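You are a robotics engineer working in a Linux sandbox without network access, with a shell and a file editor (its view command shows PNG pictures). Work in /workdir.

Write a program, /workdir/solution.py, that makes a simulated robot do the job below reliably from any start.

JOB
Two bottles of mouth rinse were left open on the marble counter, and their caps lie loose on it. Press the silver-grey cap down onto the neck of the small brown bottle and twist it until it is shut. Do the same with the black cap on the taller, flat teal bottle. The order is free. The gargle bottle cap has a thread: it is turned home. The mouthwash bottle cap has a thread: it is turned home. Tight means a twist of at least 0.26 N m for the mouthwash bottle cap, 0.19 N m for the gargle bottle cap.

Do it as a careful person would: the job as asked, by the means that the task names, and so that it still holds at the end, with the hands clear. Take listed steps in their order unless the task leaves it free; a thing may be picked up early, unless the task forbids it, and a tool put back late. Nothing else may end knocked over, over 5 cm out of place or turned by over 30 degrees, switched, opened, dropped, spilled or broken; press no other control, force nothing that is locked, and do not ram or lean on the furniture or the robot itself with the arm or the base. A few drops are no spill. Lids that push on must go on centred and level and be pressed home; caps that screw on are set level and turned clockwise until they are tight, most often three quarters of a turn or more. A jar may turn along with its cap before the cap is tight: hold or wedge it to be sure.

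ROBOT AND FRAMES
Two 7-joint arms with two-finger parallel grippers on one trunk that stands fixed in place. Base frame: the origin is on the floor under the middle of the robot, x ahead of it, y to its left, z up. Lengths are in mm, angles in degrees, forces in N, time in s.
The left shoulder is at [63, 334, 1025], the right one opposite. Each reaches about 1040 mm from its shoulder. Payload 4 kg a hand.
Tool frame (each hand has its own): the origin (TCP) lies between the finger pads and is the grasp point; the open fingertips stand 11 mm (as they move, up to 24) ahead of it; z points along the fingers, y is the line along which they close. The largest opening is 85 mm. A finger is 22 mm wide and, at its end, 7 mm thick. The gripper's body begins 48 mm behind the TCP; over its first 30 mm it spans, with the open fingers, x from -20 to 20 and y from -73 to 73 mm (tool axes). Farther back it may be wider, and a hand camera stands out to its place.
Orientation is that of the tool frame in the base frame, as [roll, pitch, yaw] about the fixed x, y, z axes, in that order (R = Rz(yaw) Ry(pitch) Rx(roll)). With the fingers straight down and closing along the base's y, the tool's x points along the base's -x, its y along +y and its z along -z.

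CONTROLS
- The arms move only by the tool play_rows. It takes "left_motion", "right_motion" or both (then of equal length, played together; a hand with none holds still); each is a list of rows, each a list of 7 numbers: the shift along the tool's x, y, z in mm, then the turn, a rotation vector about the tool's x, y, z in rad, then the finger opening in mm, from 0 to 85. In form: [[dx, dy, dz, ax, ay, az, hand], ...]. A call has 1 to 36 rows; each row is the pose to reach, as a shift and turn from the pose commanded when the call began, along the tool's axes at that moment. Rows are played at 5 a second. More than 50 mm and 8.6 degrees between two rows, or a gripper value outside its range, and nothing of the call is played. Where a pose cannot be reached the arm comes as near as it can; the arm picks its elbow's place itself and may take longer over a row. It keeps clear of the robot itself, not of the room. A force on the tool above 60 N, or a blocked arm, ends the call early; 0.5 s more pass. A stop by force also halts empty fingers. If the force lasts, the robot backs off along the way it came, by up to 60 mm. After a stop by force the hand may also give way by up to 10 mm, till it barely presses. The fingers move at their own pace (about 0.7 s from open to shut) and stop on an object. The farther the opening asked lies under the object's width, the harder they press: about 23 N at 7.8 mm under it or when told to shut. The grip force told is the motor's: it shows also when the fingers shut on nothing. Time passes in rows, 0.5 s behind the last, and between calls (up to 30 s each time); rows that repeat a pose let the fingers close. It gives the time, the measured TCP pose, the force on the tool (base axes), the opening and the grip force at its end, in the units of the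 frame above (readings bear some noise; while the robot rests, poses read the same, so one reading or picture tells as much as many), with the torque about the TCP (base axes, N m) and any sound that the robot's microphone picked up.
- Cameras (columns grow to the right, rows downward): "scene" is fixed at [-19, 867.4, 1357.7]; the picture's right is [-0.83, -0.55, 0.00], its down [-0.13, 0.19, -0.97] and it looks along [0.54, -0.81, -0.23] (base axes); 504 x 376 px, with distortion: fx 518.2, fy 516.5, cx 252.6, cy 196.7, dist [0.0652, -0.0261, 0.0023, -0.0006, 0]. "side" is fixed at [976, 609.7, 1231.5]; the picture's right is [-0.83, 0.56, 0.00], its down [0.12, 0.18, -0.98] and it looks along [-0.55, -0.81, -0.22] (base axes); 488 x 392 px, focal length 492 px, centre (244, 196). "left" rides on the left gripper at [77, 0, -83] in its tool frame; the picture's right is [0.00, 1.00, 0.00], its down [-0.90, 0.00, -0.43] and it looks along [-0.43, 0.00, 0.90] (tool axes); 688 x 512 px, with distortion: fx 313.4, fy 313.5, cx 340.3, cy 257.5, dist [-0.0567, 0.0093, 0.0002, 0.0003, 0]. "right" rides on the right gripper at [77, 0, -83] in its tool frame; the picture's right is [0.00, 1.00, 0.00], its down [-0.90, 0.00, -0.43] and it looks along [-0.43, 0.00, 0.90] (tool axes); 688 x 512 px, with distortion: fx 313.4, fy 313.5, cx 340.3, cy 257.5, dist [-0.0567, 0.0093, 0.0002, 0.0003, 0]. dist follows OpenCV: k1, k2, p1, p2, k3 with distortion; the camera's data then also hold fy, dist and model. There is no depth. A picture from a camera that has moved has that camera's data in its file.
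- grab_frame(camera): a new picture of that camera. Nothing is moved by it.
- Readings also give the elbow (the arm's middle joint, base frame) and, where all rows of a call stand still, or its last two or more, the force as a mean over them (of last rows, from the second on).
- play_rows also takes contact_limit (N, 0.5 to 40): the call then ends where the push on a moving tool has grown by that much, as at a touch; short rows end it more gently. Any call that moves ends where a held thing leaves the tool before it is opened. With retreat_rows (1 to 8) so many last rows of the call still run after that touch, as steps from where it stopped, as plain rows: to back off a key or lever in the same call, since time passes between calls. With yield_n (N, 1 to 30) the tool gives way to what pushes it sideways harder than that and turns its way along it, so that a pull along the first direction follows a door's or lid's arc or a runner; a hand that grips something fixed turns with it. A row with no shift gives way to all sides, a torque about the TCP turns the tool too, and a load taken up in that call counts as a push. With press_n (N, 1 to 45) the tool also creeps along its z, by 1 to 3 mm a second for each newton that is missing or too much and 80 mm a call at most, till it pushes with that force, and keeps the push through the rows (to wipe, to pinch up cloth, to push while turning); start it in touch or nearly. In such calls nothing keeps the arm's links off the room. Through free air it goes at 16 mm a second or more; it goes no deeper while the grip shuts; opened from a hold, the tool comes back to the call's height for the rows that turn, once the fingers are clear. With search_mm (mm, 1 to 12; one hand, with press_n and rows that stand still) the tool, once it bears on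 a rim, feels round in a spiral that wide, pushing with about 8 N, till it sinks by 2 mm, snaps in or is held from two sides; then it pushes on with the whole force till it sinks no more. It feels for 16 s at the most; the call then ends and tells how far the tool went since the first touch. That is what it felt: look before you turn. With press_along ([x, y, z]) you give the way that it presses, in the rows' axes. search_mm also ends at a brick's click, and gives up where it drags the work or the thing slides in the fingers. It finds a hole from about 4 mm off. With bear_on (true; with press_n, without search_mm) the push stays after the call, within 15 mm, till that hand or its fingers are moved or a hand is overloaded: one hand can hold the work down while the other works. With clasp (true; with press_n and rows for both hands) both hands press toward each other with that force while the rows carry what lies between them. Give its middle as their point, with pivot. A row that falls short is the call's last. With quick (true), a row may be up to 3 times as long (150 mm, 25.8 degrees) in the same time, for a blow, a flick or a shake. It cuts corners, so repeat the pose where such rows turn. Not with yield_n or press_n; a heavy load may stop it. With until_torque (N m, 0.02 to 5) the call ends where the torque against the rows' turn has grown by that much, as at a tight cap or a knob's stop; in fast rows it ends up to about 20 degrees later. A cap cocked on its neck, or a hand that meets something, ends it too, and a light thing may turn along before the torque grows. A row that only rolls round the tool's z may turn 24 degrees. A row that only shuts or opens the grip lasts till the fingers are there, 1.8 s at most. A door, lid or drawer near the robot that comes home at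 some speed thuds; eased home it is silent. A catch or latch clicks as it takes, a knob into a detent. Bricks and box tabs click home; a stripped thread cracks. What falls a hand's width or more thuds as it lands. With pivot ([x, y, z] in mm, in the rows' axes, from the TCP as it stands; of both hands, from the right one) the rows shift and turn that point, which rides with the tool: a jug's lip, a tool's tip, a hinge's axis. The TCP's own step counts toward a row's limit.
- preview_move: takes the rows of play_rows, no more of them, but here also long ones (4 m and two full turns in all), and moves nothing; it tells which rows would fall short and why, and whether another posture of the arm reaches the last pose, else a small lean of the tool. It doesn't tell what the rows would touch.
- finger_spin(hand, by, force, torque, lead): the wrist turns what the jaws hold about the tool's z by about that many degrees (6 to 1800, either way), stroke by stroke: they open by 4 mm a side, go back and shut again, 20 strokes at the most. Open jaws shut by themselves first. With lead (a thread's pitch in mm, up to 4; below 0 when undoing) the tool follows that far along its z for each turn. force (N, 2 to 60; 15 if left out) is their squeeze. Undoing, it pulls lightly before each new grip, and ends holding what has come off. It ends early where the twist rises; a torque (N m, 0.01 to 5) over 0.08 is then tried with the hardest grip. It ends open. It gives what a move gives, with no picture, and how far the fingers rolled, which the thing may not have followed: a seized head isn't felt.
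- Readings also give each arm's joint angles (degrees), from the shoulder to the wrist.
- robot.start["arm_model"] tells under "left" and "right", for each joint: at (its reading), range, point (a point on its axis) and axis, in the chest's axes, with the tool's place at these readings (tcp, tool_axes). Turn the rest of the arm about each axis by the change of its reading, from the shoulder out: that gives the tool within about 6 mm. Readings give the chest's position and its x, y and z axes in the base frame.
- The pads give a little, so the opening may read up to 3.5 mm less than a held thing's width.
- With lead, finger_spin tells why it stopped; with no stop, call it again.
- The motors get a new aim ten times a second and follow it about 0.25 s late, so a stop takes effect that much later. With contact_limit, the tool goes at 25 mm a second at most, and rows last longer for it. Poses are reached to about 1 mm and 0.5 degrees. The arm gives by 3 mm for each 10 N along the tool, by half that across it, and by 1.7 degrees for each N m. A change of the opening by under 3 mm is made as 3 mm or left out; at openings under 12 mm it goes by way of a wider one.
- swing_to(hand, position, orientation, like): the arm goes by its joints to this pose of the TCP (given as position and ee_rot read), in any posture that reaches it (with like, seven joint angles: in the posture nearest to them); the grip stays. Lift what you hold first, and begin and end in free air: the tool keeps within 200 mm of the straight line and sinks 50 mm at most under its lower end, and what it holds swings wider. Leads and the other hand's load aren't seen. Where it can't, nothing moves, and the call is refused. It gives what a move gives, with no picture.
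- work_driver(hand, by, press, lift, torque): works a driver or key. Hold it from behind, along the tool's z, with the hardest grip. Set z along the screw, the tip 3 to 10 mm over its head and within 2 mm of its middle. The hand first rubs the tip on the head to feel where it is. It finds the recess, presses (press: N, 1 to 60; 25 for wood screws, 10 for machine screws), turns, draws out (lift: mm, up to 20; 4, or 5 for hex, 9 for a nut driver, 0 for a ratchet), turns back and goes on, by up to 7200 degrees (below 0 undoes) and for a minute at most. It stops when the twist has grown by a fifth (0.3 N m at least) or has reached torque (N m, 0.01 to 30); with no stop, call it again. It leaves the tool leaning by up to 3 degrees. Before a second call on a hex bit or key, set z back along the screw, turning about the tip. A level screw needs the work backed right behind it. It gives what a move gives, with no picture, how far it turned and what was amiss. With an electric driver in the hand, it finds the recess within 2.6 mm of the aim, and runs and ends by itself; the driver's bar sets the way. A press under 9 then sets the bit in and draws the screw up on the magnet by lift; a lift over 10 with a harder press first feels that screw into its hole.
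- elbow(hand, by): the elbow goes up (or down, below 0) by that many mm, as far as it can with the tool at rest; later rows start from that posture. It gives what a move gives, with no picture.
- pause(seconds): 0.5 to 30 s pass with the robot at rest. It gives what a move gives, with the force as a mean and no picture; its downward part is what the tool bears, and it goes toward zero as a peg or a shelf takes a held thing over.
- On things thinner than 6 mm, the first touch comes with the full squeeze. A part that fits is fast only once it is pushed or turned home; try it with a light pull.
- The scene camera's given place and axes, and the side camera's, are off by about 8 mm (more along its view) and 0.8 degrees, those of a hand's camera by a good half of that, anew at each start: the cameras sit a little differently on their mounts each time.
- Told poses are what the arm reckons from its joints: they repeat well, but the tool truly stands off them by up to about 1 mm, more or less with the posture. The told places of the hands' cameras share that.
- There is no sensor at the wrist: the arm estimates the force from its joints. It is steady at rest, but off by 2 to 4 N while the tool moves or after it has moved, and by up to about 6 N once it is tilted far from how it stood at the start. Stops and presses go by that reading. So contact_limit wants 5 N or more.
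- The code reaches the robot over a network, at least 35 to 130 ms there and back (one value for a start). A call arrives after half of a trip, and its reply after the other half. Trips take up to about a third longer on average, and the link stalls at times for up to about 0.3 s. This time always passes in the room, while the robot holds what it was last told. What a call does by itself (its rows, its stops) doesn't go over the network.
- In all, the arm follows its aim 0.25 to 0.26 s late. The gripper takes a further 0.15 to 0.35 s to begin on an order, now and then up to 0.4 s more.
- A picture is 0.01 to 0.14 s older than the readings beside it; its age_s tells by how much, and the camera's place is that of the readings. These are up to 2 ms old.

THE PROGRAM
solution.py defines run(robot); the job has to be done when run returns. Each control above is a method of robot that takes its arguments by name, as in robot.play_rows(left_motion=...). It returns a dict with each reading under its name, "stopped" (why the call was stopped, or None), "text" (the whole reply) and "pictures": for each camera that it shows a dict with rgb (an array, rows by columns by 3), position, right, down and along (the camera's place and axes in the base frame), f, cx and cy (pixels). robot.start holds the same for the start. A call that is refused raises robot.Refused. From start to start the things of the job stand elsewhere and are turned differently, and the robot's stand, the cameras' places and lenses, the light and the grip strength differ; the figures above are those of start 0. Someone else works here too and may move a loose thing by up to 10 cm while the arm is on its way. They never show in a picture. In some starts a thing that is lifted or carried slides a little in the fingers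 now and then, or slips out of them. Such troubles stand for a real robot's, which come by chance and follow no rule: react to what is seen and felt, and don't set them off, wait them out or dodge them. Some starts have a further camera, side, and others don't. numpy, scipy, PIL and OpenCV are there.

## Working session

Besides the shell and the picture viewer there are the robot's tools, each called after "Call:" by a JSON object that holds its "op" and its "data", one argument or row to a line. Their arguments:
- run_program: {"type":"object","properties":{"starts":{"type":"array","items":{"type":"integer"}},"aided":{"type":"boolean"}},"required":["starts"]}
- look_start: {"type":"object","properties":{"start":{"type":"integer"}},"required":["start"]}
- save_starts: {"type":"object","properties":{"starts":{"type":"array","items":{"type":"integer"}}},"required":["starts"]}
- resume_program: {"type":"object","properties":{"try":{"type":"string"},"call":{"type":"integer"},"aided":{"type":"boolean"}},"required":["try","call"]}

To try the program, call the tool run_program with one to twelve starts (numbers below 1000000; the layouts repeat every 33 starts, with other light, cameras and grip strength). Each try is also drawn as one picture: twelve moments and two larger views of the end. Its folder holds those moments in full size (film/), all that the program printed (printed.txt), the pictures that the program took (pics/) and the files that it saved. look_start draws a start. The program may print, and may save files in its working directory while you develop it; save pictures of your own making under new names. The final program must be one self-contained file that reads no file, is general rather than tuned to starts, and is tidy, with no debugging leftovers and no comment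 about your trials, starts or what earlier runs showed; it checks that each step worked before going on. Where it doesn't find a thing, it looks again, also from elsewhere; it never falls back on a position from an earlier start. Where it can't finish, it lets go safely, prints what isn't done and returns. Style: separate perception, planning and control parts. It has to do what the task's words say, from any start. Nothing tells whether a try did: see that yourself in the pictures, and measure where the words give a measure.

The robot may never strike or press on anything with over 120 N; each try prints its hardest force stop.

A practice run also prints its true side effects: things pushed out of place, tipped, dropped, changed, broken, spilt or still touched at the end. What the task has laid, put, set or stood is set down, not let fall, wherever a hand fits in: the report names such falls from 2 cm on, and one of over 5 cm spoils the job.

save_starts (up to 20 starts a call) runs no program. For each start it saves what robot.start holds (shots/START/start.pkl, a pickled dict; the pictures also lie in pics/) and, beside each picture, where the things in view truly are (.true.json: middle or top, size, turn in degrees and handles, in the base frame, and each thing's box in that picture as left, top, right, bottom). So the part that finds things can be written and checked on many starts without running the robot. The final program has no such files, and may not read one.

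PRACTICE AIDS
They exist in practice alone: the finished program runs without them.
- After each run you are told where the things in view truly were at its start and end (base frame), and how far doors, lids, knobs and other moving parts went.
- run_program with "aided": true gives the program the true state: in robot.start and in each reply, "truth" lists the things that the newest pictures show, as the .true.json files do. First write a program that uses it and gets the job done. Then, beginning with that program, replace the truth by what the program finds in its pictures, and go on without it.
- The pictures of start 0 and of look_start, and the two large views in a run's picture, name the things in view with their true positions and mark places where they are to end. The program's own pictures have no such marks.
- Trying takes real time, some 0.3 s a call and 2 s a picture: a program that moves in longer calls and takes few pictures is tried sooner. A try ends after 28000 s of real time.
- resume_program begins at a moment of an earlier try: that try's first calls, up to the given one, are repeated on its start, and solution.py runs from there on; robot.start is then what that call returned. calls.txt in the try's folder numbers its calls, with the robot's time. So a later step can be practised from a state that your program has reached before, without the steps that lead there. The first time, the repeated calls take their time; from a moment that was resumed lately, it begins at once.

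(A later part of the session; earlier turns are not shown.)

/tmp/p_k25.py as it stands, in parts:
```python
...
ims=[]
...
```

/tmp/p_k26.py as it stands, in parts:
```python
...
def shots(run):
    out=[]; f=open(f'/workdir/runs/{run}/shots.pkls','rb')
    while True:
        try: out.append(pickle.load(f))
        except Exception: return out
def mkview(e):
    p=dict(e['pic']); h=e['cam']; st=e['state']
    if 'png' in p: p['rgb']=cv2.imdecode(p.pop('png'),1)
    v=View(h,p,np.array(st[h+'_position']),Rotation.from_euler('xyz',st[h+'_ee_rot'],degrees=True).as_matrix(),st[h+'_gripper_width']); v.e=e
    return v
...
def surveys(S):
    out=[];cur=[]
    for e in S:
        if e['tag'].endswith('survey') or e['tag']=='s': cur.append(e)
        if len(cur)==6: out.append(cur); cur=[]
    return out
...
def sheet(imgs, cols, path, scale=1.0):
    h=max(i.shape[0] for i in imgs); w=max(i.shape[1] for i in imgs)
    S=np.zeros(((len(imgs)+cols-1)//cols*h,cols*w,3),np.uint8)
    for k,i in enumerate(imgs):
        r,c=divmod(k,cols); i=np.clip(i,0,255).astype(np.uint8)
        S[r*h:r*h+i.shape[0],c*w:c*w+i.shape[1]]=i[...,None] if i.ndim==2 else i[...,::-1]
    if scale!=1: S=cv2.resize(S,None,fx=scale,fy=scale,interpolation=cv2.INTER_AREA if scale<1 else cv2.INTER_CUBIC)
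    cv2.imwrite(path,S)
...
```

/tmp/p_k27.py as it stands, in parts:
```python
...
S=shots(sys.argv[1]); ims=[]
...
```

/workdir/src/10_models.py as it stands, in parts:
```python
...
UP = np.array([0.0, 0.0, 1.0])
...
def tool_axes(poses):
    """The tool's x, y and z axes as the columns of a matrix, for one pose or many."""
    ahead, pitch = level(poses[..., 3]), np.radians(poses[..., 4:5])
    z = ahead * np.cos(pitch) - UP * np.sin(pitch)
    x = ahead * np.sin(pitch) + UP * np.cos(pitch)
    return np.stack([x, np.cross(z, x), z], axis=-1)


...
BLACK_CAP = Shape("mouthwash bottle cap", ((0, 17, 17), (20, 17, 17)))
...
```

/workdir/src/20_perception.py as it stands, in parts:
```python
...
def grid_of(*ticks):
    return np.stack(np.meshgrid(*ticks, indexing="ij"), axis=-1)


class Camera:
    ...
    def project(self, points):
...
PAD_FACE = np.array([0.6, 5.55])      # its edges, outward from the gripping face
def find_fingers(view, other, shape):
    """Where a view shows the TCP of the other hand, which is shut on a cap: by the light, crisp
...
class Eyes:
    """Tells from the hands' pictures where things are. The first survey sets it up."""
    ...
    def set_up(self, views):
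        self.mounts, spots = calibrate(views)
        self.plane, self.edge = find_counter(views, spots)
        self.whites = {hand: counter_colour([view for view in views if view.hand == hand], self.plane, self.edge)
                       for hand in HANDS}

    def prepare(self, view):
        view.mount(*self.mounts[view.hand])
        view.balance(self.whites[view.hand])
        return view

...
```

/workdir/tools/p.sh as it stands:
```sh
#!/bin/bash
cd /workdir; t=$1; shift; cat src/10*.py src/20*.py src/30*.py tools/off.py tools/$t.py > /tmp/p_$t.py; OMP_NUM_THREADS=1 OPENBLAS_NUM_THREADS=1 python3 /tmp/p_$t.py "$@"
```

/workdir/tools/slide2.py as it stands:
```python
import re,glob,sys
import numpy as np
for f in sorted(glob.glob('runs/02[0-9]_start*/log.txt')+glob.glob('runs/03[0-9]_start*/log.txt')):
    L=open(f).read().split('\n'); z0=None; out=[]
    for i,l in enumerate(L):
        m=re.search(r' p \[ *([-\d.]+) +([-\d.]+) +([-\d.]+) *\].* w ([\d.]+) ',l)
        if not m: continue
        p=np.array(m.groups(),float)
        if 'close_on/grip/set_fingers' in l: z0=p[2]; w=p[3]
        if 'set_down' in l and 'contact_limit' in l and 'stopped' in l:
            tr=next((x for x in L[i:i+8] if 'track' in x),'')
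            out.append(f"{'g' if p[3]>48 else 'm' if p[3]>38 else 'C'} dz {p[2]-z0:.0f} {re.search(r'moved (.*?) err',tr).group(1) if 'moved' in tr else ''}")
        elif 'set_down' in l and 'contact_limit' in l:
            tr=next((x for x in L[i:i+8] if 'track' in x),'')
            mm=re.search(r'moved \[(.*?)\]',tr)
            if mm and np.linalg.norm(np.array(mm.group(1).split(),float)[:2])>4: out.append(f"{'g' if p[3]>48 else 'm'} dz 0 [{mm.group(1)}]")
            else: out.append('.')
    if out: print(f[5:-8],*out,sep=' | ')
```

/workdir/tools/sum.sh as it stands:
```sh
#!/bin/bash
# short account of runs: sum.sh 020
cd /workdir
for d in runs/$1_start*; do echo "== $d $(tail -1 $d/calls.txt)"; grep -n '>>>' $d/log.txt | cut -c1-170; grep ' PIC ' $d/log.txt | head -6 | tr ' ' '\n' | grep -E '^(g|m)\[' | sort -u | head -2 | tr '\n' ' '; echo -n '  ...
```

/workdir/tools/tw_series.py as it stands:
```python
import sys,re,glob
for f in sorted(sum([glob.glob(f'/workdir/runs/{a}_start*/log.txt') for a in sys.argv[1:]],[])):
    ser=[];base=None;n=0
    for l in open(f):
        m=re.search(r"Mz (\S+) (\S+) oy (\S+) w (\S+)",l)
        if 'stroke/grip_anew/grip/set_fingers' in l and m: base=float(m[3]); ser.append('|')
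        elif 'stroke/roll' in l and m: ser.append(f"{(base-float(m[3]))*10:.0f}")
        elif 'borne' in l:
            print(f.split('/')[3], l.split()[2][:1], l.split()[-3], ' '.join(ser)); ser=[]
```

Call:
{"op": "run_program", "data": {
  "starts": [66,69,71,73,76,78,80,82,83,85],
  "aided": true
}}

```text
start 66: the program ran to its end; ended at 845 s after 466 calls; force stops 0; side effects: none; picture: runs/030_start66/film.png
truly, at the start (base frame, mm): gargle bottle middle [781.0, 68.0, 904.0], turned 112.0 degrees; mouthwash bottle middle [781.0, -56.0, 945.0], turned -97.0 degrees
truly, at the end (base frame, mm): gargle bottle middle [782.0, 68.0, 904.0], turned 105.0 degrees; mouthwash bottle middle [782.0, -44.0, 945.0], turned -96.0 degrees; developer bottle pump middle [745.0, -415.0, 1044.0], slid to -0.0 (shut 0.0, open 12.0); developer bottle middle [750.0, -415.0, 934.0], turned -90.0 degrees; gargling cup middle [740.0, -575.0, 895.0], turned 180.0 degrees
truly, parts that move: developer bottle pump slides from 0 (shut) to 12 (open) mm: -0 at the start, -0 to -0 on the way, -0 at the end; roller case button slides from 0 (shut) to 2 (open) mm: -0 at the start, -0 to -0 on the way, -0 at the end; roller case lid turns from 0 (shut) to 100 (open) degrees: -0 at the start, -0 to -0 on the way, -0 at the end; wax warmer dial turns from 0 (shut) to 180 (open) degrees: 0 at the start, 0 to 0 on the way, 0 at the end; straightener arm turns from 0 (shut) to 9 (open) degrees: 9 at the start, 9 to 9 on the way, 9 at the end; facial steamer switch turns from -7 (shut) to 7 (open) degrees: -7 at the start, -7 to -7 on the way, -7 at the end; kettle lid turns from 0 (shut) to 82 (open) degrees: -0 at the start, -0 to -0 on the way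, -0 at the end; straightener heat switch slides from 0 (shut) to 20 (open) mm: 0 at the start, 0 to 0 on the way, 0 at the end
the gargle bottle cap is tight: it has borne a twist of 0.58 N m
the mouthwash bottle cap is tight: it has borne a twist of 0.47 N m

start 69: the program ran to its end; ended at 495 s after 280 calls; force stops 0; side effects: none; picture: runs/030_start69/film.png
truly, at the start (base frame, mm): gargle bottle middle [787.0, 106.0, 904.0], turned 69.0 degrees; mouthwash bottle middle [773.0, -53.0, 945.0], turned 105.0 degrees; mouthwash bottle cap middle [650.0, -170.0, 860.0], turned 180.0 degrees
truly, at the end (base frame, mm): gargle bottle middle [789.0, 106.0, 904.0], turned 69.0 degrees; mouthwash bottle middle [773.0, -54.0, 945.0], turned 114.0 degrees; developer bottle pump middle [695.0, -415.0, 1044.0], slid to -0.0 (shut 0.0, open 12.0); developer bottle middle [700.0, -415.0, 934.0], turned -90.0 degrees; gargling cup middle [690.0, -575.0, 895.0], turned 180.0 degrees; face towel middle [712.0, 403.0, 853.0], its own corners [[613.0, 506.0, 853.0], [607.0, 309.0, 853.0], [806.0, 302.0, 853.0], [812.0, 500.0, 853.0]], 100% lying open
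truly, parts that move: developer bottle pump slides from 0 (shut) to 12 (open) mm: -0 at the start, -0 to -0 on the way, -0 at the end; roller case button slides from 0 (shut) to 2 (open) mm: -0 at the start, -0 to -0 on the way, -0 at the end; roller case lid turns from 0 (shut) to 100 (open) degrees: -0 at the start, -0 to -0 on the way, -0 at the end; facial steamer switch turns from -7 (shut) to 7 (open) degrees: -7 at the start, -7 to -7 on the way, -7 at the end; wax warmer dial turns from 0 (shut) to 180 (open) degrees: 0 at the start, 0 to 0 on the way, 0 at the end; towel warmer button slides from 0 (shut) to 2 (open) mm: -0 at the start, -0 to -0 on the way, -0 at the end; straightener arm turns from 0 (shut) to 9 (open) degrees: 9 at the start, 9 to 9 on the way, 9 at the end; straightener heat switch slides from 0 (shut) to 20 (open) mm: 0 at the start, 0 to 0 on the way, 0 at the end
the gargle bottle cap is tight: it has borne a twist of 0.59 N m
the mouthwash bottle cap is tight: it has borne a twist of 0.43 N m

start 71: the program ran to its end; ended at 656 s after 373 calls; force stops 0; side effects: none; picture: runs/030_start71/film.png
truly, at the start (base frame, mm): gargle bottle middle [766.0, 103.0, 904.0], turned 7.0 degrees; mouthwash bottle middle [816.0, -85.0, 945.0], turned 151.0 degrees
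truly, at the end (base frame, mm): gargle bottle middle [765.0, 102.0, 904.0], turned 3.0 degrees; mouthwash bottle middle [803.0, -80.0, 945.0], turned 148.0 degrees; developer bottle pump middle [745.0, -415.0, 1044.0], slid to -0.0 (shut 0.0, open 12.0); developer bottle middle [750.0, -415.0, 934.0], turned -90.0 degrees; gargling cup middle [740.0, -575.0, 895.0], turned 180.0 degrees
truly, parts that move: developer bottle pump slides from 0 (shut) to 12 (open) mm: -0 at the start, -0 to -0 on the way, -0 at the end; roller case button slides from 0 (shut) to 2 (open) mm: -0 at the start, -0 to -0 on the way, -0 at the end; roller case lid turns from 0 (shut) to 100 (open) degrees: -0 at the start, -0 to -0 on the way, -0 at the end; wax warmer dial turns from 0 (shut) to 180 (open) degrees: 0 at the start, 0 to 0 on the way, 0 at the end; straightener arm turns from 0 (shut) to 9 (open) degrees: 9 at the start, 9 to 9 on the way, 9 at the end; facial steamer switch turns from -7 (shut) to 7 (open) degrees: -7 at the start, -7 to -7 on the way, -7 at the end; straightener heat switch slides from 0 (shut) to 20 (open) mm: 0 at the start, 0 to 0 on the way, 0 at the end; nail care drawer slides from 0 (shut) to 320 (open) mm: 0 at the start, 0 to 0 on the way, 0 at the end
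the gargle bottle cap is tight: it has borne a twist of 0.65 N m
the mouthwash bottle cap is tight: it has borne a twist of 0.49 N m

start 73: the program ran to its end; ended at 498 s after 277 calls; force stops 0; side effects: none; picture: runs/030_start73/film.png
truly, at the start (base frame, mm): gargle bottle middle [767.0, 64.0, 904.0], turned -44.0 degrees; mouthwash bottle middle [753.0, -89.0, 945.0], turned 167.0 degrees; mouthwash bottle cap middle [650.0, -220.0, 860.0], turned 180.0 degrees; developer bottle pump middle [694.0, -465.0, 1044.0], slid to -0.0 (shut 0.0, open 12.0); gargle bottle cap middle [660.0, 120.0, 860.0], turned 180.0 degrees
truly, at the end (base frame, mm): gargle bottle middle [767.0, 64.0, 904.0], turned -45.0 degrees; mouthwash bottle middle [755.0, -89.0, 945.0], turned 168.0 degrees; developer bottle pump middle [694.0, -465.0, 1044.0], slid to -0.0 (shut 0.0, open 12.0); developer bottle middle [700.0, -465.0, 934.0], turned -90.0 degrees; gargling cup middle [690.0, -625.0, 895.0], turned 180.0 degrees
truly, parts that move: developer bottle pump slides from 0 (shut) to 12 (open) mm: -0 at the start, -0 to -0 on the way, -0 at the end; roller case button slides from 0 (shut) to 2 (open) mm: -0 at the start, -0 to -0 on the way, -0 at the end; roller case lid turns from 0 (shut) to 100 (open) degrees: -0 at the start, -0 to -0 on the way, -0 at the end; wax warmer dial turns from 0 (shut) to 180 (open) degrees: 0 at the start, 0 to 0 on the way, 0 at the end; towel warmer button slides from 0 (shut) to 2 (open) mm: -0 at the start, -0 to -0 on the way, -0 at the end; straightener arm turns from 0 (shut) to 9 (open) degrees: 9 at the start, 9 to 9 on the way, 9 at the end; facial steamer switch turns from -7 (shut) to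 7 (open) degrees: -7 at the start, -7 to -7 on the way, -7 at the end; kettle lid turns from 0 (shut) to 82 (open) degrees: -0 at the start, -0 to -0 on the way, -0 at the end
the gargle bottle cap is tight: it has borne a twist of 0.41 N m
the mouthwash bottle cap is tight: it has borne a twist of 0.48 N m

start 76: the program ran to its end; ended at 532 s after 326 calls; force stops 0; side effects: none; picture: runs/030_start76/film.png
truly, at the start (base frame, mm): gargle bottle middle [767.0, 98.0, 904.0], turned 168.0 degrees; mouthwash bottle middle [716.0, -35.0, 945.0], turned -62.0 degrees; gargle bottle cap middle [660.0, 170.0, 860.0], turned 180.0 degrees; mouthwash bottle cap middle [650.0, -170.0, 860.0], turned 180.0 degrees; heated roller middle [750.0, 225.0, 881.0], turned -180.0 degrees
truly, at the end (base frame, mm): gargle bottle middle [767.0, 98.0, 904.0], turned 167.0 degrees; mouthwash bottle middle [698.0, -39.0, 945.0], turned -49.0 degrees; developer bottle pump middle [695.0, -415.0, 1044.0], slid to -0.0 (shut 0.0, open 12.0); developer bottle middle [700.0, -415.0, 934.0], turned -90.0 degrees; gargling cup middle [690.0, -575.0, 895.0], turned -180.0 degrees; face towel middle [712.0, 403.0, 853.0], its own corners [[613.0, 507.0, 853.0], [607.0, 309.0, 853.0], [806.0, 303.0, 853.0], [812.0, 500.0, 853.0]], 100% lying open
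truly, parts that move: developer bottle pump slides from 0 (shut) to 12 (open) mm: -0 at the start, -0 to -0 on the way, -0 at the end; roller case button slides from 0 (shut) to 2 (open) mm: -0 at the start, -0 to -0 on the way, -0 at the end; roller case lid turns from 0 (shut) to 100 (open) degrees: -0 at the start, -0 to -0 on the way, -0 at the end; facial steamer switch turns from -7 (shut) to 7 (open) degrees: -7 at the start, -7 to -7 on the way, -7 at the end; wax warmer dial turns from 0 (shut) to 180 (open) degrees: 0 at the start, 0 to 0 on the way, 0 at the end; straightener arm turns from 0 (shut) to 9 (open) degrees: 9 at the start, 9 to 9 on the way, 9 at the end; straightener heat switch slides from 0 (shut) to 20 (open) mm: 0 at the start, 0 to 0 on the way, 0 at the end; kettle lid turns from 0 (shut) to 82 (open) degrees: -0 at the start, -0 to -0 on the way, -0 at the end
the gargle bottle cap is tight: it has borne a twist of 0.41 N m
the mouthwash bottle cap is tight: it has borne a twist of 0.46 N m

start 78: the program ran to its end; ended at 518 s after 307 calls; force stops 0; side effects: none; picture: runs/030_start78/film.png
truly, at the start (base frame, mm): gargle bottle middle [764.0, 67.0, 904.0], turned -142.0 degrees; mouthwash bottle middle [742.0, -108.0, 945.0], turned 176.0 degrees; developer bottle pump middle [695.0, -415.0, 1044.0], slid to -0.0 (shut 0.0, open 12.0); mouthwash bottle cap middle [650.0, -170.0, 860.0], turned 180.0 degrees; gargle bottle cap middle [660.0, 170.0, 860.0], turned 180.0 degrees; developer bottle middle [700.0, -415.0, 934.0], turned -90.0 degrees
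truly, at the end (base frame, mm): gargle bottle middle [765.0, 68.0, 904.0], turned -140.0 degrees; mouthwash bottle middle [744.0, -108.0, 945.0], turned 176.0 degrees; developer bottle pump middle [695.0, -415.0, 1044.0], slid to -0.0 (shut 0.0, open 12.0); developer bottle middle [700.0, -415.0, 934.0], turned -90.0 degrees; gargling cup middle [690.0, -575.0, 895.0], turned 180.0 degrees; face towel middle [712.0, 403.0, 853.0], its own corners [[613.0, 506.0, 853.0], [607.0, 309.0, 853.0], [806.0, 302.0, 853.0], [812.0, 500.0, 853.0]], 100% lying open
truly, parts that move: developer bottle pump slides from 0 (shut) to 12 (open) mm: -0 at the start, -0 to -0 on the way, -0 at the end; roller case button slides from 0 (shut) to 2 (open) mm: -0 at the start, -0 to -0 on the way, -0 at the end; roller case lid turns from 0 (shut) to 100 (open) degrees: -0 at the start, -0 to -0 on the way, -0 at the end; facial steamer switch turns from -7 (shut) to 7 (open) degrees: -7 at the start, -7 to -7 on the way, -7 at the end; wax warmer dial turns from 0 (shut) to 180 (open) degrees: 0 at the start, 0 to 0 on the way, 0 at the end; straightener arm turns from 0 (shut) to 9 (open) degrees: 9 at the start, 9 to 9 on the way, 9 at the end; kettle lid turns from 0 (shut) to 82 (open) degrees: -0 at the start, -0 to -0 on the way, -0 at the end; kettle switch turns from 0 (shut) to 14 (open) degrees: 0 at the start, 0 to 0 on the way, 0 at the end
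the gargle bottle cap is tight: it has borne a twist of 0.48 N m
the mouthwash bottle cap is tight: it has borne a twist of 0.48 N m

start 80: the program ran to its end; ended at 797 s after 433 calls; force stops 0; side effects: none; picture: runs/030_start80/film.png
truly, at the start (base frame, mm): gargle bottle middle [815.0, 71.0, 904.0], turned -70.0 degrees; mouthwash bottle middle [786.0, -118.0, 945.0], turned 67.0 degrees
truly, at the end (base frame, mm): gargle bottle middle [817.0, 70.0, 904.0], turned -70.0 degrees; mouthwash bottle middle [786.0, -117.0, 945.0], turned 67.0 degrees; developer bottle pump middle [745.0, -415.0, 1044.0], slid to -0.0 (shut 0.0, open 12.0); developer bottle middle [750.0, -415.0, 934.0], turned -90.0 degrees; gargling cup middle [740.0, -575.0, 895.0], turned 180.0 degrees
truly, parts that move: developer bottle pump slides from 0 (shut) to 12 (open) mm: -0 at the start, -0 to -0 on the way, -0 at the end; roller case button slides from 0 (shut) to 2 (open) mm: -0 at the start, -0 to -0 on the way, -0 at the end; roller case lid turns from 0 (shut) to 100 (open) degrees: -0 at the start, -0 to -0 on the way, -0 at the end; wax warmer dial turns from 0 (shut) to 180 (open) degrees: 0 at the start, 0 to 0 on the way, 0 at the end; straightener arm turns from 0 (shut) to 9 (open) degrees: 9 at the start, 9 to 9 on the way, 9 at the end; facial steamer switch turns from -7 (shut) to 7 (open) degrees: -7 at the start, -7 to -7 on the way, -7 at the end; kettle lid turns from 0 (shut) to 82 (open) degrees: -0 at the start, -0 to -0 on the way, -0 at the end; straightener heat switch slides from 0 (shut) to 20 (open) mm: 0 at the start, 0 to 0 on the way, 0 at the end
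the gargle bottle cap is tight: it has borne a twist of 0.37 N m
the right hand fell short of its aim by 12 mm; letting go and looking again
the mouthwash bottle cap is tight: it has borne a twist of 0.48 N m

start 82: the program ran to its end; ended at 1112 s after 684 calls; force stops 0; side effects: none; picture: runs/030_start82/film.png
truly, at the start (base frame, mm): gargle bottle middle [749.0, 12.0, 904.0], turned -79.0 degrees; mouthwash bottle middle [760.0, -146.0, 945.0], turned -86.0 degrees; gargle bottle cap middle [660.0, 120.0, 860.0], turned 180.0 degrees
truly, at the end (base frame, mm): gargle bottle middle [750.0, 12.0, 904.0], turned -78.0 degrees; mouthwash bottle middle [758.0, -147.0, 945.0], turned -76.0 degrees; developer bottle pump middle [694.0, -465.0, 1044.0], slid to -0.0 (shut 0.0, open 12.0); developer bottle middle [700.0, -465.0, 934.0], turned -90.0 degrees; gargling cup middle [690.0, -625.0, 895.0], turned 180.0 degrees
truly, parts that move: developer bottle pump slides from 0 (shut) to 12 (open) mm: -0 at the start, -0 to -0 on the way, -0 at the end; roller case button slides from 0 (shut) to 2 (open) mm: -0 at the start, -0 to -0 on the way, -0 at the end; roller case lid turns from 0 (shut) to 100 (open) degrees: -0 at the start, -0 to -0 on the way, -0 at the end; wax warmer dial turns from 0 (shut) to 180 (open) degrees: 0 at the start, 0 to 0 on the way, 0 at the end; towel warmer button slides from 0 (shut) to 2 (open) mm: -0 at the start, -0 to -0 on the way, -0 at the end; straightener arm turns from 0 (shut) to 9 (open) degrees: 9 at the start, 9 to 9 on the way, 9 at the end; facial steamer switch turns from -7 (shut) to 7 (open) degrees: -7 at the start, -7 to -7 on the way, -7 at the end; kettle lid turns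 from 0 (shut) to 82 (open) degrees: -0 at the start, -0 to -0 on the way, -0 at the end
the gargle bottle cap is tight: it has borne a twist of 0.40 N m
the mouthwash bottle cap turns freely; setting it on anew
the mouthwash bottle cap turns freely; setting it on anew
the mouthwash bottle cap doesn't get tight; letting go and looking again
the mouthwash bottle cap is tight: it has borne a twist of 0.47 N m

start 83: the program ran to its end; ended at 1008 s after 539 calls; force stops 0; side effects: none; picture: runs/030_start83/film.png
truly, at the start (base frame, mm): gargle bottle middle [810.0, 64.0, 904.0], turned 102.0 degrees; mouthwash bottle middle [769.0, -140.0, 945.0], turned 142.0 degrees; developer bottle pump middle [744.0, -465.0, 1044.0], slid to -0.0 (shut 0.0, open 12.0); mouthwash bottle cap middle [700.0, -220.0, 860.0], turned 180.0 degrees
truly, at the end (base frame, mm): gargle bottle middle [811.0, 63.0, 904.0], turned 91.0 degrees; mouthwash bottle middle [768.0, -140.0, 945.0], turned 142.0 degrees; developer bottle pump middle [744.0, -465.0, 1044.0], slid to -0.0 (shut 0.0, open 12.0); developer bottle middle [750.0, -465.0, 934.0], turned -90.0 degrees
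truly, parts that move: developer bottle pump slides from 0 (shut) to 12 (open) mm: -0 at the start, -0 to -0 on the way, -0 at the end; roller case button slides from 0 (shut) to 2 (open) mm: -0 at the start, -0 to -0 on the way, -0 at the end; roller case lid turns from 0 (shut) to 100 (open) degrees: -0 at the start, -0 to -0 on the way, -0 at the end; wax warmer dial turns from 0 (shut) to 180 (open) degrees: 0 at the start, 0 to 0 on the way, 0 at the end; towel warmer button slides from 0 (shut) to 2 (open) mm: -0 at the start, -0 to -0 on the way, -0 at the end; straightener arm turns from 0 (shut) to 9 (open) degrees: 9 at the start, 9 to 9 on the way, 9 at the end; facial steamer switch turns from -7 (shut) to 7 (open) degrees: -7 at the start, -7 to -7 on the way, -7 at the end; straightener heat switch slides from 0 (shut) to 20 (open) mm: 0 at the start, 0 to 0 on the way, 0 at the end
the gargle bottle cap is tight: it has borne a twist of 0.41 N m
the right hand was stopped in row 6 (right hand): the held thing left the tool; the commanded pose is now the measured one; letting go and looking again
the mouthwash bottle cap is tight: it has borne a twist of 0.48 N m

start 85: the program ran to its end; ended at 580 s after 341 calls; force stops 0; side effects: none; picture: runs/030_start85/film.png
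truly, at the start (base frame, mm): gargle bottle middle [799.0, 125.0, 904.0], turned 123.0 degrees; mouthwash bottle middle [814.0, -49.0, 945.0], turned -174.0 degrees
truly, at the end (base frame, mm): gargle bottle middle [791.0, 120.0, 904.0], turned 118.0 degrees; mouthwash bottle middle [799.0, -61.0, 945.0], turned -176.0 degrees; developer bottle pump middle [745.0, -415.0, 1044.0], slid to -0.0 (shut 0.0, open 12.0); developer bottle middle [750.0, -415.0, 934.0], turned -90.0 degrees; gargling cup middle [740.0, -575.0, 895.0], turned 180.0 degrees
truly, parts that move: developer bottle pump slides from 0 (shut) to 12 (open) mm: -0 at the start, -0 to -0 on the way, -0 at the end; roller case button slides from 0 (shut) to 2 (open) mm: -0 at the start, -0 to -0 on the way, -0 at the end; roller case lid turns from 0 (shut) to 100 (open) degrees: -0 at the start, -0 to -0 on the way, -0 at the end; wax warmer dial turns from 0 (shut) to 180 (open) degrees: 0 at the start, 0 to 0 on the way, 0 at the end; towel warmer button slides from 0 (shut) to 2 (open) mm: -0 at the start, -0 to -0 on the way, -0 at the end; straightener arm turns from 0 (shut) to 9 (open) degrees: 9 at the start, 9 to 9 on the way, 9 at the end; facial steamer switch turns from -7 (shut) to 7 (open) degrees: -7 at the start, -7 to -7 on the way, -7 at the end; kettle lid turns from 0 (shut) to 82 (open) degrees: -0 at the start, -0 to -0 on the way, -0 at the end
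the gargle bottle cap is tight: it has borne a twist of 0.41 N m
the mouthwash bottle cap is tight: it has borne a twist of 0.48 N m
```

```bash
cd /workdir; tools/sum.sh 030; python3 tools/slide2.py | grep ^030
```

```text
== runs/030_start66 465 844.7 s swing_to
124:>>> the gargle bottle cap is tight: it has borne a twist of 0.58 N m
353:>>> the mouthwash bottle cap is tight: it has borne a twist of 0.47 N m
g[781,68,904]y112t0 m[781,-56,945]y-97t0  -> gC[782,68,968]y-56t0 g[782,68,904]y105t0 mC[782,-44,1050]y-2t0 m[782,-44,945]y-96t0 
== runs/030_start69 280 495.0 s swing_to
112:>>> the gargle bottle cap is tight: it has borne a twist of 0.59 N m
234:>>> the mouthwash bottle cap is tight: it has borne a twist of 0.43 N m
g[787,106,904]y69t0 m[773,-53,945]y105t0  -> gC[789,106,968]y-72t0 g[789,106,904]y69t0 mC[773,-54,1050]y-65t0 m[773,-54,945]y114t0 
== runs/030_start71 372 655.8 s swing_to
121:>>> the gargle bottle cap is tight: it has borne a twist of 0.65 N m
318:>>> the mouthwash bottle cap is tight: it has borne a twist of 0.49 N m
g[766,103,904]y7t0 m[816,-85,945]y151t0  -> gC[765,102,968]y-17t0 g[765,102,904]y3t0 mC[803,-80,1050]y-108t0 m[803,-80,945]y148t0 
== runs/030_start73 276 497.8 s swing_to
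107:>>> the gargle bottle cap is tight: it has borne a twist of 0.41 N m
230:>>> the mouthwash bottle cap is tight: it has borne a twist of 0.48 N m
g[767,64,904]y-44t0 m[753,-89,945]y167t0  -> gC[767,64,968]y-49t0 g[767,64,904]y-45t0 mC[755,-89,1050]y-4t0 m[755,-89,945]y168t0 
== runs/030_start76 326 532.5 s swing_to
136:>>> the gargle bottle cap is tight: it has borne a twist of 0.41 N m
278:>>> the mouthwash bottle cap is tight: it has borne a twist of 0.46 N m
g[767,98,904]y168t0 m[716,-35,945]y-62t0  -> gC[767,98,968]y-94t0 g[767,98,904]y167t0 mC[698,-39,1050]y-63t0 m[698,-39,945]y-49t0 
== runs/030_start78 307 517.5 s swing_to
123:>>> the gargle bottle cap is tight: it has borne a twist of 0.48 N m
260:>>> the mouthwash bottle cap is tight: it has borne a twist of 0.48 N m
g[764,67,904]y-142t0 m[742,-108,945]y176t0  -> gC[765,68,968]y-52t0 g[765,68,904]y-140t0 mC[744,-108,1050]y27t0 m[744,-108,945]y176t0 
== runs/030_start80 433 797.3 s swing_to
116:>>> the gargle bottle cap is tight: it has borne a twist of 0.37 N m
175:>>> the right hand fell short of its aim by 12 mm; letting go and looking again
328:>>> the mouthwash bottle cap is tight: it has borne a twist of 0.48 N m
g[815,71,904]y-70t0 m[786,-118,945]y67t0  -> gC[817,70,968]y-75t0 g[817,70,904]y-70t0 mC[786,-117,1050]y43t0 m[786,-117,945]y67t0 
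== runs/030_start82 684 1112.1 s swing_to
113:>>> the gargle bottle cap is tight: it has borne a twist of 0.40 N m
304:>>> the mouthwash bottle cap turns freely; setting it on anew
372:>>> the mouthwash bottle cap turns freely; setting it on anew
438:>>> the mouthwash bottle cap doesn't get tight; letting go and looking again
572:>>> the mouthwash bottle cap is tight: it has borne a twist of 0.47 N m
g[749,12,904]y-79t0 m[760,-146,945]y-86t0  -> gC[750,12,968]y-41t0 g[750,12,904]y-78t0 mC[758,-147,1050]y-139t0 m[758,-147,945]y-76t0 
== runs/030_start83 538 1007.9 s swing_to
210:>>> the gargle bottle cap is tight: it has borne a twist of 0.41 N m
314:>>> the right hand was stopped in row 6 (right hand): the held thing left the tool; the commanded pose is now the measured one; letting go and looking again
467:>>> the mouthwash bottle cap is tight: it has borne a twist of 0.48 N m
g[810,64,904]y102t0 m[769,-140,945]y142t0  -> gC[811,63,968]y51t0 g[811,63,904]y91t0 mC[768,-140,1050]y-43t0 m[768,-140,945]y142t0 
== runs/030_start85 341 580.0 s swing_to
121:>>> the gargle bottle cap is tight: it has borne a twist of 0.41 N m
286:>>> the mouthwash bottle cap is tight: it has borne a twist of 0.48 N m
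g[799,125,904]y123t0 m[814,-49,945]y-174t0  -> gC[791,120,968]y-37t0 g[791,120,904]y118t0 mC[799,-61,1050]y-31t0 m[799,-61,945]y-176t0 
030_start66 | g dz 22 [-1.8 -0.5  0.2] 0.0 | g dz 47  | m dz 24  | . | m dz 25 [13.6  8.8  0.8] 7.6 | . | . | m dz 27 
030_start69 | . | . | . | . | .
030_start71 | . | g dz 58  | . | m dz 27 [8.4 2.9 0.5] 8.7 | . | . | m dz 135 
030_start73 | . | . | . | .
030_start76 | g dz 27 [17.2  1.5 -0.5] 0.0 | . | . | m dz 0 [ 1.5 -3.8 -0.2] | . | m dz 136 
030_start78 | . | . | . | .
030_start80 | . | . | . | . | . | . | .
030_start82 | . | . | . | . | . | . | . | .
030_start83 | g dz 24  | . | g dz 27 [-0.8  0.   0.5] 0.0 | g dz 59  | . | . | m dz 24 [-0.3  0.3  0.2] 0.6 | .
030_start85 | . | g dz 72  | . | . | m dz 138 
```

```bash
cd /workdir; f() { awk -v a=$2 -v b=$3 'NR>=a && NR<=b' runs/$1/log.txt | sed -E 's/ j \[[^]]*\]//; s/Mz.* w / w /; s/the commanded pose.*//; s/.contact_limit./cl/' | cut -c1-${4:-200}; echo; }; python3 tools/tw_series.py 030 | grep start82; grep -nE 'set_on|held_cap|lift_off |find_on' runs/030_start82/log.txt | sed -n '7,60p' | sed -E 's/ j \[[^]]*\]//; s/Mz.* w / w /; s/g\[[^ ]* //; s/gC\[[^ ]*//' | cut -c1-170; f 030_start80 168 178; f 030_start83 304 318
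```

```text
030_start82 g 0.40 | 1 1 0 0 0 0 0 0 1 1 | 0 0 0 0 1 5 5 5 6 5 6 6 7
030_start82 m 0.47 | 0 0 0 0 0 0 -1 0 0 0 | 0 0 0 0 0 0 0 0 0 0 | 0 0 0 0 0 0 0 0 0 0 | 0 0 0 0 0 0 0 0 0 0 | 0 0 0 0 0 0 0 0 0 0 | 0 0 0 0 0 0 -1 0 0 0 | 0 0 0 0 0 0 0 0 0 0 | 0 0 0 0 0 0 0 0 0 0 | 0 0 0 0 0 0 0 0 0 0 | 0 0 0 0 -1 0 0 0 0 0 | 0 0 0 0 0 0 0 0 0 0 | 0 0 0 0 0 0 0 0 0 0 | 0 0 0 0 0 0 0 0 0 0 | 1 1 1 1 0 0 -1 0 0 0 | 0 1 0 0 0 0 0 0 0 -1 | 0 0 0 0 3 3 4 3 4 5 6 5 6 6 7 7 7 7 7 7 7 8
237:253 set_on/centre PIC left m[628,-121,945]y-10t0 mC[627,-119,1074]y-150t0 
238:255 set_on/centre PIC right m[628,-121,945]y-10t0 mC[628,-119,1074]y-150t0 
239:    held_cap (array([ 624.4, -123.8, 1064.6]), array([  0.3,  -0. , -25. ]))
240:256 464s set_on/centre r {'contact_limit': 14.0} p [ 631.7 -115.3 1087.7] F [-0.5 -1.2  0. ]  w 34.1 
241:258 set_on/centre PIC left m[628,-121,945]y-10t0 mC[631,-115,1073]y-150t0 
242:260 set_on/centre PIC right m[628,-121,945]y-10t0 mC[631,-115,1073]y-150t0 
243:    held_cap (array([ 627.2, -119.9, 1062.4]), array([ -0.2,   0. , -25.7]))
244:261 468s set_on/roll r  p [ 631.6 -115.7 1088.2] F [ 0.6 -0.3  0.5]  w 34.1 
245:262 472s set_on/press r {'press_n': 8.0} p [ 631.3 -115.1 1065.1] F [0.7 0.  5.8]  w 34.1 
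246:263 475s set_on/roll r {'press_n': 8.0} p [ 631.8 -116.2 1064.9] F [-0.2 -0.9  7.2]  w 34.1 
303:320 555s lift_off r {'contact_limit': 10.0} p [ 628.2 -119.9 1089.7] F [ 0.3 -0.3 -0.1]  w 33.1 
305:322 set_on/centre PIC left m[628,-121,945]y-10t0 mC[628,-120,1074]y120t0 
306:324 set_on/centre PIC right m[628,-121,945]y-10t0 mC[628,-120,1074]y120t0 
307:    held_cap (array([ 624.9, -124.2, 1064. ]), array([  0.9,  -0.1, -25.2]))
308:325 558s set_on/centre r {'contact_limit': 14.0} p [ 632.9 -115.3 1088.4] F [-0.4 -0.7  0.5]  w 33.1 
309:327 set_on/centre PIC left m[628,-120,945]y-10t0 mC[633,-115,1073]y120t1 
310:329 set_on/centre PIC right m[628,-120,945]y-10t0 mC[633,-115,1073]y120t1 
311:    held_cap (array([ 629.1, -119.8, 1062.7]), array([  0.5,  -0.1, -25.9]))
312:330 562s set_on/roll r  p [ 632.9 -115.7 1088. ] F [ 0.  -1.2  0.6]  w 33.1 
313:331 566s set_on/press r {'press_n': 8.0} p [ 633.1 -116.4 1064.8] F [ 0.2 -0.3  6.7]  w 33.1 
314:332 569s set_on/roll r {'press_n': 8.0} p [ 633.3 -116.3 1064.8] F [ 0.9 -2.   8.2]  w 33.1 
371:389 648s lift_off r {'contact_limit': 10.0} p [ 627.5 -119.8 1088.9] F [ 1.6  0.5 -0.2]  w 34.1 
373:391 set_on/centre PIC left m[628,-120,945]y-10t0 mC[627,-119,1074]y28t1 
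374:393 set_on/centre PIC right m[628,-120,945]y-10t0 mC[627,-119,1074]y28t1 
375:    held_cap (array([ 623.3, -124. , 1064.1]), array([ -0.1,   0. , -24.6]))
376:394 651s set_on/centre r {'contact_limit': 14.0} p [ 630.1 -115.  1087.8] F [ 0.2 -0.5  0.6]  w 34.1 
377:396 set_on/centre PIC left m[628,-120,945]y-10t0 mC[629,-115,1073]y28t1 
378:398 set_on/centre PIC right m[628,-120,945]y-10t0 mC[629,-115,1073]y28t1 
379:    held_cap (array([ 625.6, -119.4, 1063.2]), array([ -0.2,   0. , -24.9]))
380:399 655s set_on/roll r  p [ 630.1 -115.  1088.9] F [ 0.  -0.8  0.5]  w 34.1 
381:400 659s set_on/press r {'press_n': 8.0} p [ 629.8 -114.8 1064.3] F [ 0.  -0.3  5.3]  w 34.1 
382:401 662s set_on/roll r {'press_n': 8.0} p [ 630.7 -115.8 1064.4] F [ 0.3 -1.   7.7]  w 34.1 
502:526 858s find_on_neck/approach/swing r  p [ 500.  -320.  1180.3] F [ 0.2 -2.7 -0.7]  w 85.2 
503:527 860s find_on_neck/approach/set_fingers r  p [ 500.  -319.6 1180.2] F [ 0.2 -2.3 -0.3]  w 62.4 
504:528 862s find_on_neck/approach r  p [ 646.7 -201.1 1099.1] F [ 0.  -0.7  1. ]  w 62.4 
505:529 864s find_on_neck r {'contact_limit': 14.0} p [ 645.4 -202.2 1067.5] F [ 0.4 -1.4  2.4]  w 62.4 
178 323s shift/bring/set_down r {cl: 10.0} p [ 765.8  -87.6 1004.5] F [ 0.4 -0.1 -5.1]  w 42.0 
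179 325s shift/bring/set_down/set_fingers r  p [ 765.9  -87.6 1004.7] F [ 1.  -0.7 -1.2]  w 51.4 
180 326s shift/bring/set_down r  p [ 764.7  -86.7 1004.8] F [ 1.2 -1.5 -1.2]  w 51.4 
181 327s shift/withdraw/set_fingers r  p [ 765.7  -86.6 1004.5] F [ 0.1 -2.  -1.1]  w 85.0 
182 330s shift/withdraw r  p [ 705.6  -76.3 1074.9] F [ 1.3  0.1 -2.5]  w 85.0 
183 331s shift/withdraw r  p [ 706.5  -77.1 1123.4] F [ 1.2  0.3 -1.3]  w 85.0 ['right hand out of reach, approached as far as the arm can: row 3 (row 3: joint 7 at its end (1 is at the shoulder); sho
184 332s shift/withdraw r  p [ 705.6  -76.5 1128.3] F [ 0.8 -0.4 -0.8]  w 85.0 ['right hand out of reach, approached as far as the arm can: row 1 (row 1: joint 7 at its end (1 is at the shoulder); sho
>>> the right hand fell short of its aim by 12 mm; letting go and looking again
185 332s let_go/withdraw/set_fingers r  p [ 705.7  -76.5 1127.9] F [ 0.8 -0.3 -0.9]  w 85.0 
186 333s let_go/withdraw r  p [ 705.9  -77.  1133.5] F [ 0.  -0.5 -2. ]  w 85.0 ['right hand out of reach, approached as far as the arm can: row 2 (row 2: joint 7 at its end (1 is at the shoulder); sh
187 334s let_go/withdraw r  p [ 705.3  -75.6 1136.9] F [ 1.1 -0.5 -2.7]  w 85.0 ['right hand out of reach, approached as far as the arm can: row 2 (row 2: joint 7 at its end (1 is at the shoulder); sh

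329 621s shift/take r {cl: 14.0} p [ 688.5 -220.2  898.4] F [ 2.1  0.6 -0.4]  w 62.3 
331 shift/take/aim PIC right g[811,63,904]y91t0 m[769,-140,945]y142t0 mC[700,-220,860]y180t0 gC[811,63,968]y51t0
    track mouthwash bottle cap moved [0.2 0.5 0. ] 0.0 err [-0.5 -0.3 -0.4] e 0.54 c 0.80
332 624s shift/take r {cl: 14.0} p [ 694.7 -220.   876.8] F [0.8 0.4 0. ]  w 62.3 
334 shift/take/aim PIC right g[811,63,904]y91t0 m[769,-140,945]y142t0 mC[700,-220,860]y180t0 gC[811,63,968]y51t0
    track mouthwash bottle cap moved [ 0.5 -0.2  0. ] 0.0 err [-0.  -0.6 -0.4] e 0.52 c 0.67
335 627s shift/take/close_on/grip/set_fingers r  p [ 694.7 -220.   877.3] F [0.8 0.5 0. ]  w 33.1 
336 628s shift/bring/carry r  p [ 696.5 -220.9  913.9] F [ 1.4 -0.3 -0.9]  w 33.1 
337 630s shift/bring/carry r  p [ 658.6 -205.2  912.9] F [ 1.6 -0.5  0. ]  w 33.1 
338 631s shift/bring/carry r  p [ 657.9 -172.2  913.1] F [ 1.4 -0.8 -0.6]  w 0.0 ['stopped in row 6 (right hand): the held thing left the tool; 
>>> the right hand was stopped in row 6 (right hand): the held thing left the tool; 
340 635s let_go/withdraw/set_fingers r  p [ 658.1 -172.4  913.1] F [ 1.4 -0.7 -0.7]  w 62.3 
341 640s let_go/withdraw r  p [ 657.7 -172.2 1139.7] F [ 0.3 -0.7 -0.8]  w 62.3 
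342 642s let_go/withdraw r  p [ 500.3 -320.5 1179. ] F [ 1.3  2.8 -1.9]  w 62.3 
343 643s let_go/withdraw/swing r  p [ 439.7 -470.6 1200.5] F [ 0.4  1.3 -1. ]  w 62.3 
```

```bash
cd /workdir; sed -n '140,182p' runs/030_start80/log.txt | grep -v 'PIC\|track' | sed -E 's/ F .* w / w /; s/\[.right hand out.*//; s/.contact_limit./cl/' | cut -c1-150; cat > tools/k28.py <<'E'
run=sys.argv[1]; S=shots(run); E=Eyes(); E.set_up([mkview(e) for e in surveys(S)[0]]); ims=[]
for n in eval(sys.argv[2]):
    i=next(i for i,e in enumerate(S) if e['n']==n); a,b=[E.prepare(mkview(S[k])) for k in (i,i+1)]
    tcp=find_fingers(a,b,BLACK_CAP); print(n,tcp-b.tool_position, b.opening)
    im=cv2.resize(a.rgb,None,fx=3,fy=3,interpolation=cv2.INTER_CUBIC); im=np.clip(im*1.8,0,255).astype(np.uint8)
    facing = np.sign((a.camera.position - b.tool_position) @ b.tool_axes[:, 0])
    sides = (b.opening / 2 + PAD_FACE[:, None]) * (1, -1)
    lines = grid_of([11 * facing], sides.ravel(), np.arange(4.0, 19.0))[0].reshape(-1, 3)@b.tool_axes.T
    for c,col in ((b.tool_position,(0,255,0)),(tcp,(255,0,0))):
        for p in a.camera.project(lines+c): cv2.circle(im,tuple(np.round(p*3+1).astype(int)),1,col,-1)
    c=(a.camera.project(tcp[None]-10*UP)[0]*3).astype(int); ims.append(im[max(c[1]-300,0):c[1]+300,max(c[0]-380,0):c[0]+380])
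sheet(ims,2,'/workdir/view/a.png')
E
tools/p.sh k28 030_start82 '[253,258]'
```

```text
150 259s survey r  p [ 640.  -109.9 1150.6] w 85.0 j [  6  31 -42  57  36  78 -41] 
153 263s survey r  p [ 660.8 -289.5 1150.2] w 85.0 j [-44  46 -75  60  16  73  47] 
156 269s survey/swing r  p [ 439.7 -470.1 1200. ] w 85.0 j [-20 -15   0 104   0  51   1] 
    world 849.9 620.0 g+[817.1  71. ]-0 m[ 785.9 -117.4]66 mC[ 701. -169.]0
157 287s shift/take/approach/swing r  p [ 620.1 -269.6 1169.9] w 85.0 j [ -5   6  -1 129  32 -38 -22] 
158 287s shift/take/approach/set_fingers r  p [ 620.2 -269.6 1169.8] w 85.0 j [ -5   6  -1 129  31 -38 -22] 
159 291s shift/take/approach r  p [ 755.  -184.8 1140. ] w 85.0 j [  -2   45    9   39  130  -84 -106] 
162 294s shift/take/approach r {cl: 14.0} p [ 755.8 -185.6 1108.3] w 85.0 j [  -2   44   10   45  130  -80 -102] 
165 298s shift/take/approach r {cl: 14.0} p [ 755.9 -185.6 1075.7] w 85.0 j [ -2  45   9  50 129 -76 -97] 
168 302s shift/take r {cl: 14.0} p [ 768.4 -157.8 1040.6] w 85.0 j [  1  47   9  52 128 -71 -96] 
171 306s shift/take r {cl: 14.0} p [ 780.6 -130.6 1006.1] w 85.0 j [  2  51   7  51 128 -68 -96] 
174 312s shift/take/close_on r  p [ 780.6 -130.7 1005.3] w 85.0 j [  2  51   7  51 128 -68 -95] 
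175 313s shift/take/close_on/grip/set_fingers r  p [ 780.3 -130.9 1004.9] w 42.0 j [  2  51   7  50 128 -68 -96] 
176 315s shift/bring/carry r  p [ 780.5 -131.2 1029.3] w 42.0 j [  3  50   8  49 128 -70 -98] 
177 320s shift/bring/carry r  p [ 765.5  -86.9 1029.9] w 42.0 j [  61   76  112   71   94  -70 -175] 
178 323s shift/bring/set_down r {cl: 10.0} p [ 765.8  -87.6 1004.5] w 42.0 j [  62   78  110   74   92  -68 -174] 
179 325s shift/bring/set_down/set_fingers r  p [ 765.9  -87.6 1004.7] w 51.4 j [  62   78  110   74   92  -68 -174] 
180 326s shift/bring/set_down r  p [ 764.7  -86.7 1004.8] w 51.4 j [  62   78  110   73   93  -68 -174] 
181 327s shift/withdraw/set_fingers r  p [ 765.7  -86.6 1004.5] w 85.0 j [  62   78  110   73   93  -68 -174] 
182 330s shift/withdraw r  p [ 705.6  -76.3 1074.9] w 85.0 j [  68   72  117   78   98  -74 -173] 
183 331s shift/withdraw r  p [ 706.5  -77.1 1123.4] w 85.0 j [  64   71  125   70   94  -84 -176] 
184 332s shift/withdraw r  p [ 705.6  -76.5 1128.3] w 85.0 j [  64   71  125   70   95  -84 -175] 
>>> the right hand fell short of its aim by 12 mm; letting go and looking again
185 332s let_go/withdraw/set_fingers r  p [ 705.7  -76.5 1127.9] w 85.0 j [  64   71  125   70   95  -84 -175] 
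186 333s let_go/withdraw r  p [ 705.9  -77.  1133.5] w 85.0 j [  63   72  128   69   92  -86 -175] 
187 334s let_go/withdraw r  p [ 705.3  -75.6 1136.9] w 85.0 j [  64   70  125   69   95  -84 -175] 
188 337s let_go/withdraw r  p [ 499.4 -319.6 1181.4] w 85.0 j [  68   47  139  105  112  -94 -119] 
189 349s let_go/withdraw/swing r  p [ 440.  -470.2 1200.5] w 85.0 j [-18 -15   1 104   1  51   0] 
190 350s let_go/withdraw/set_fingers r  p [ 440.  -470.2 1200.5] w 85.0 j [-18 -15   1 104   1  51   0] 
191 350s let_go/withdraw/set_fingers l  p [ 439.8  469.9 1200.3] w 85.0 j [-20 -15   1 104   0  51   0] 
253 [-4.2 -4.2  0. ] 34.1
258 [-4.2 -4.2  0. ] 34.1
```

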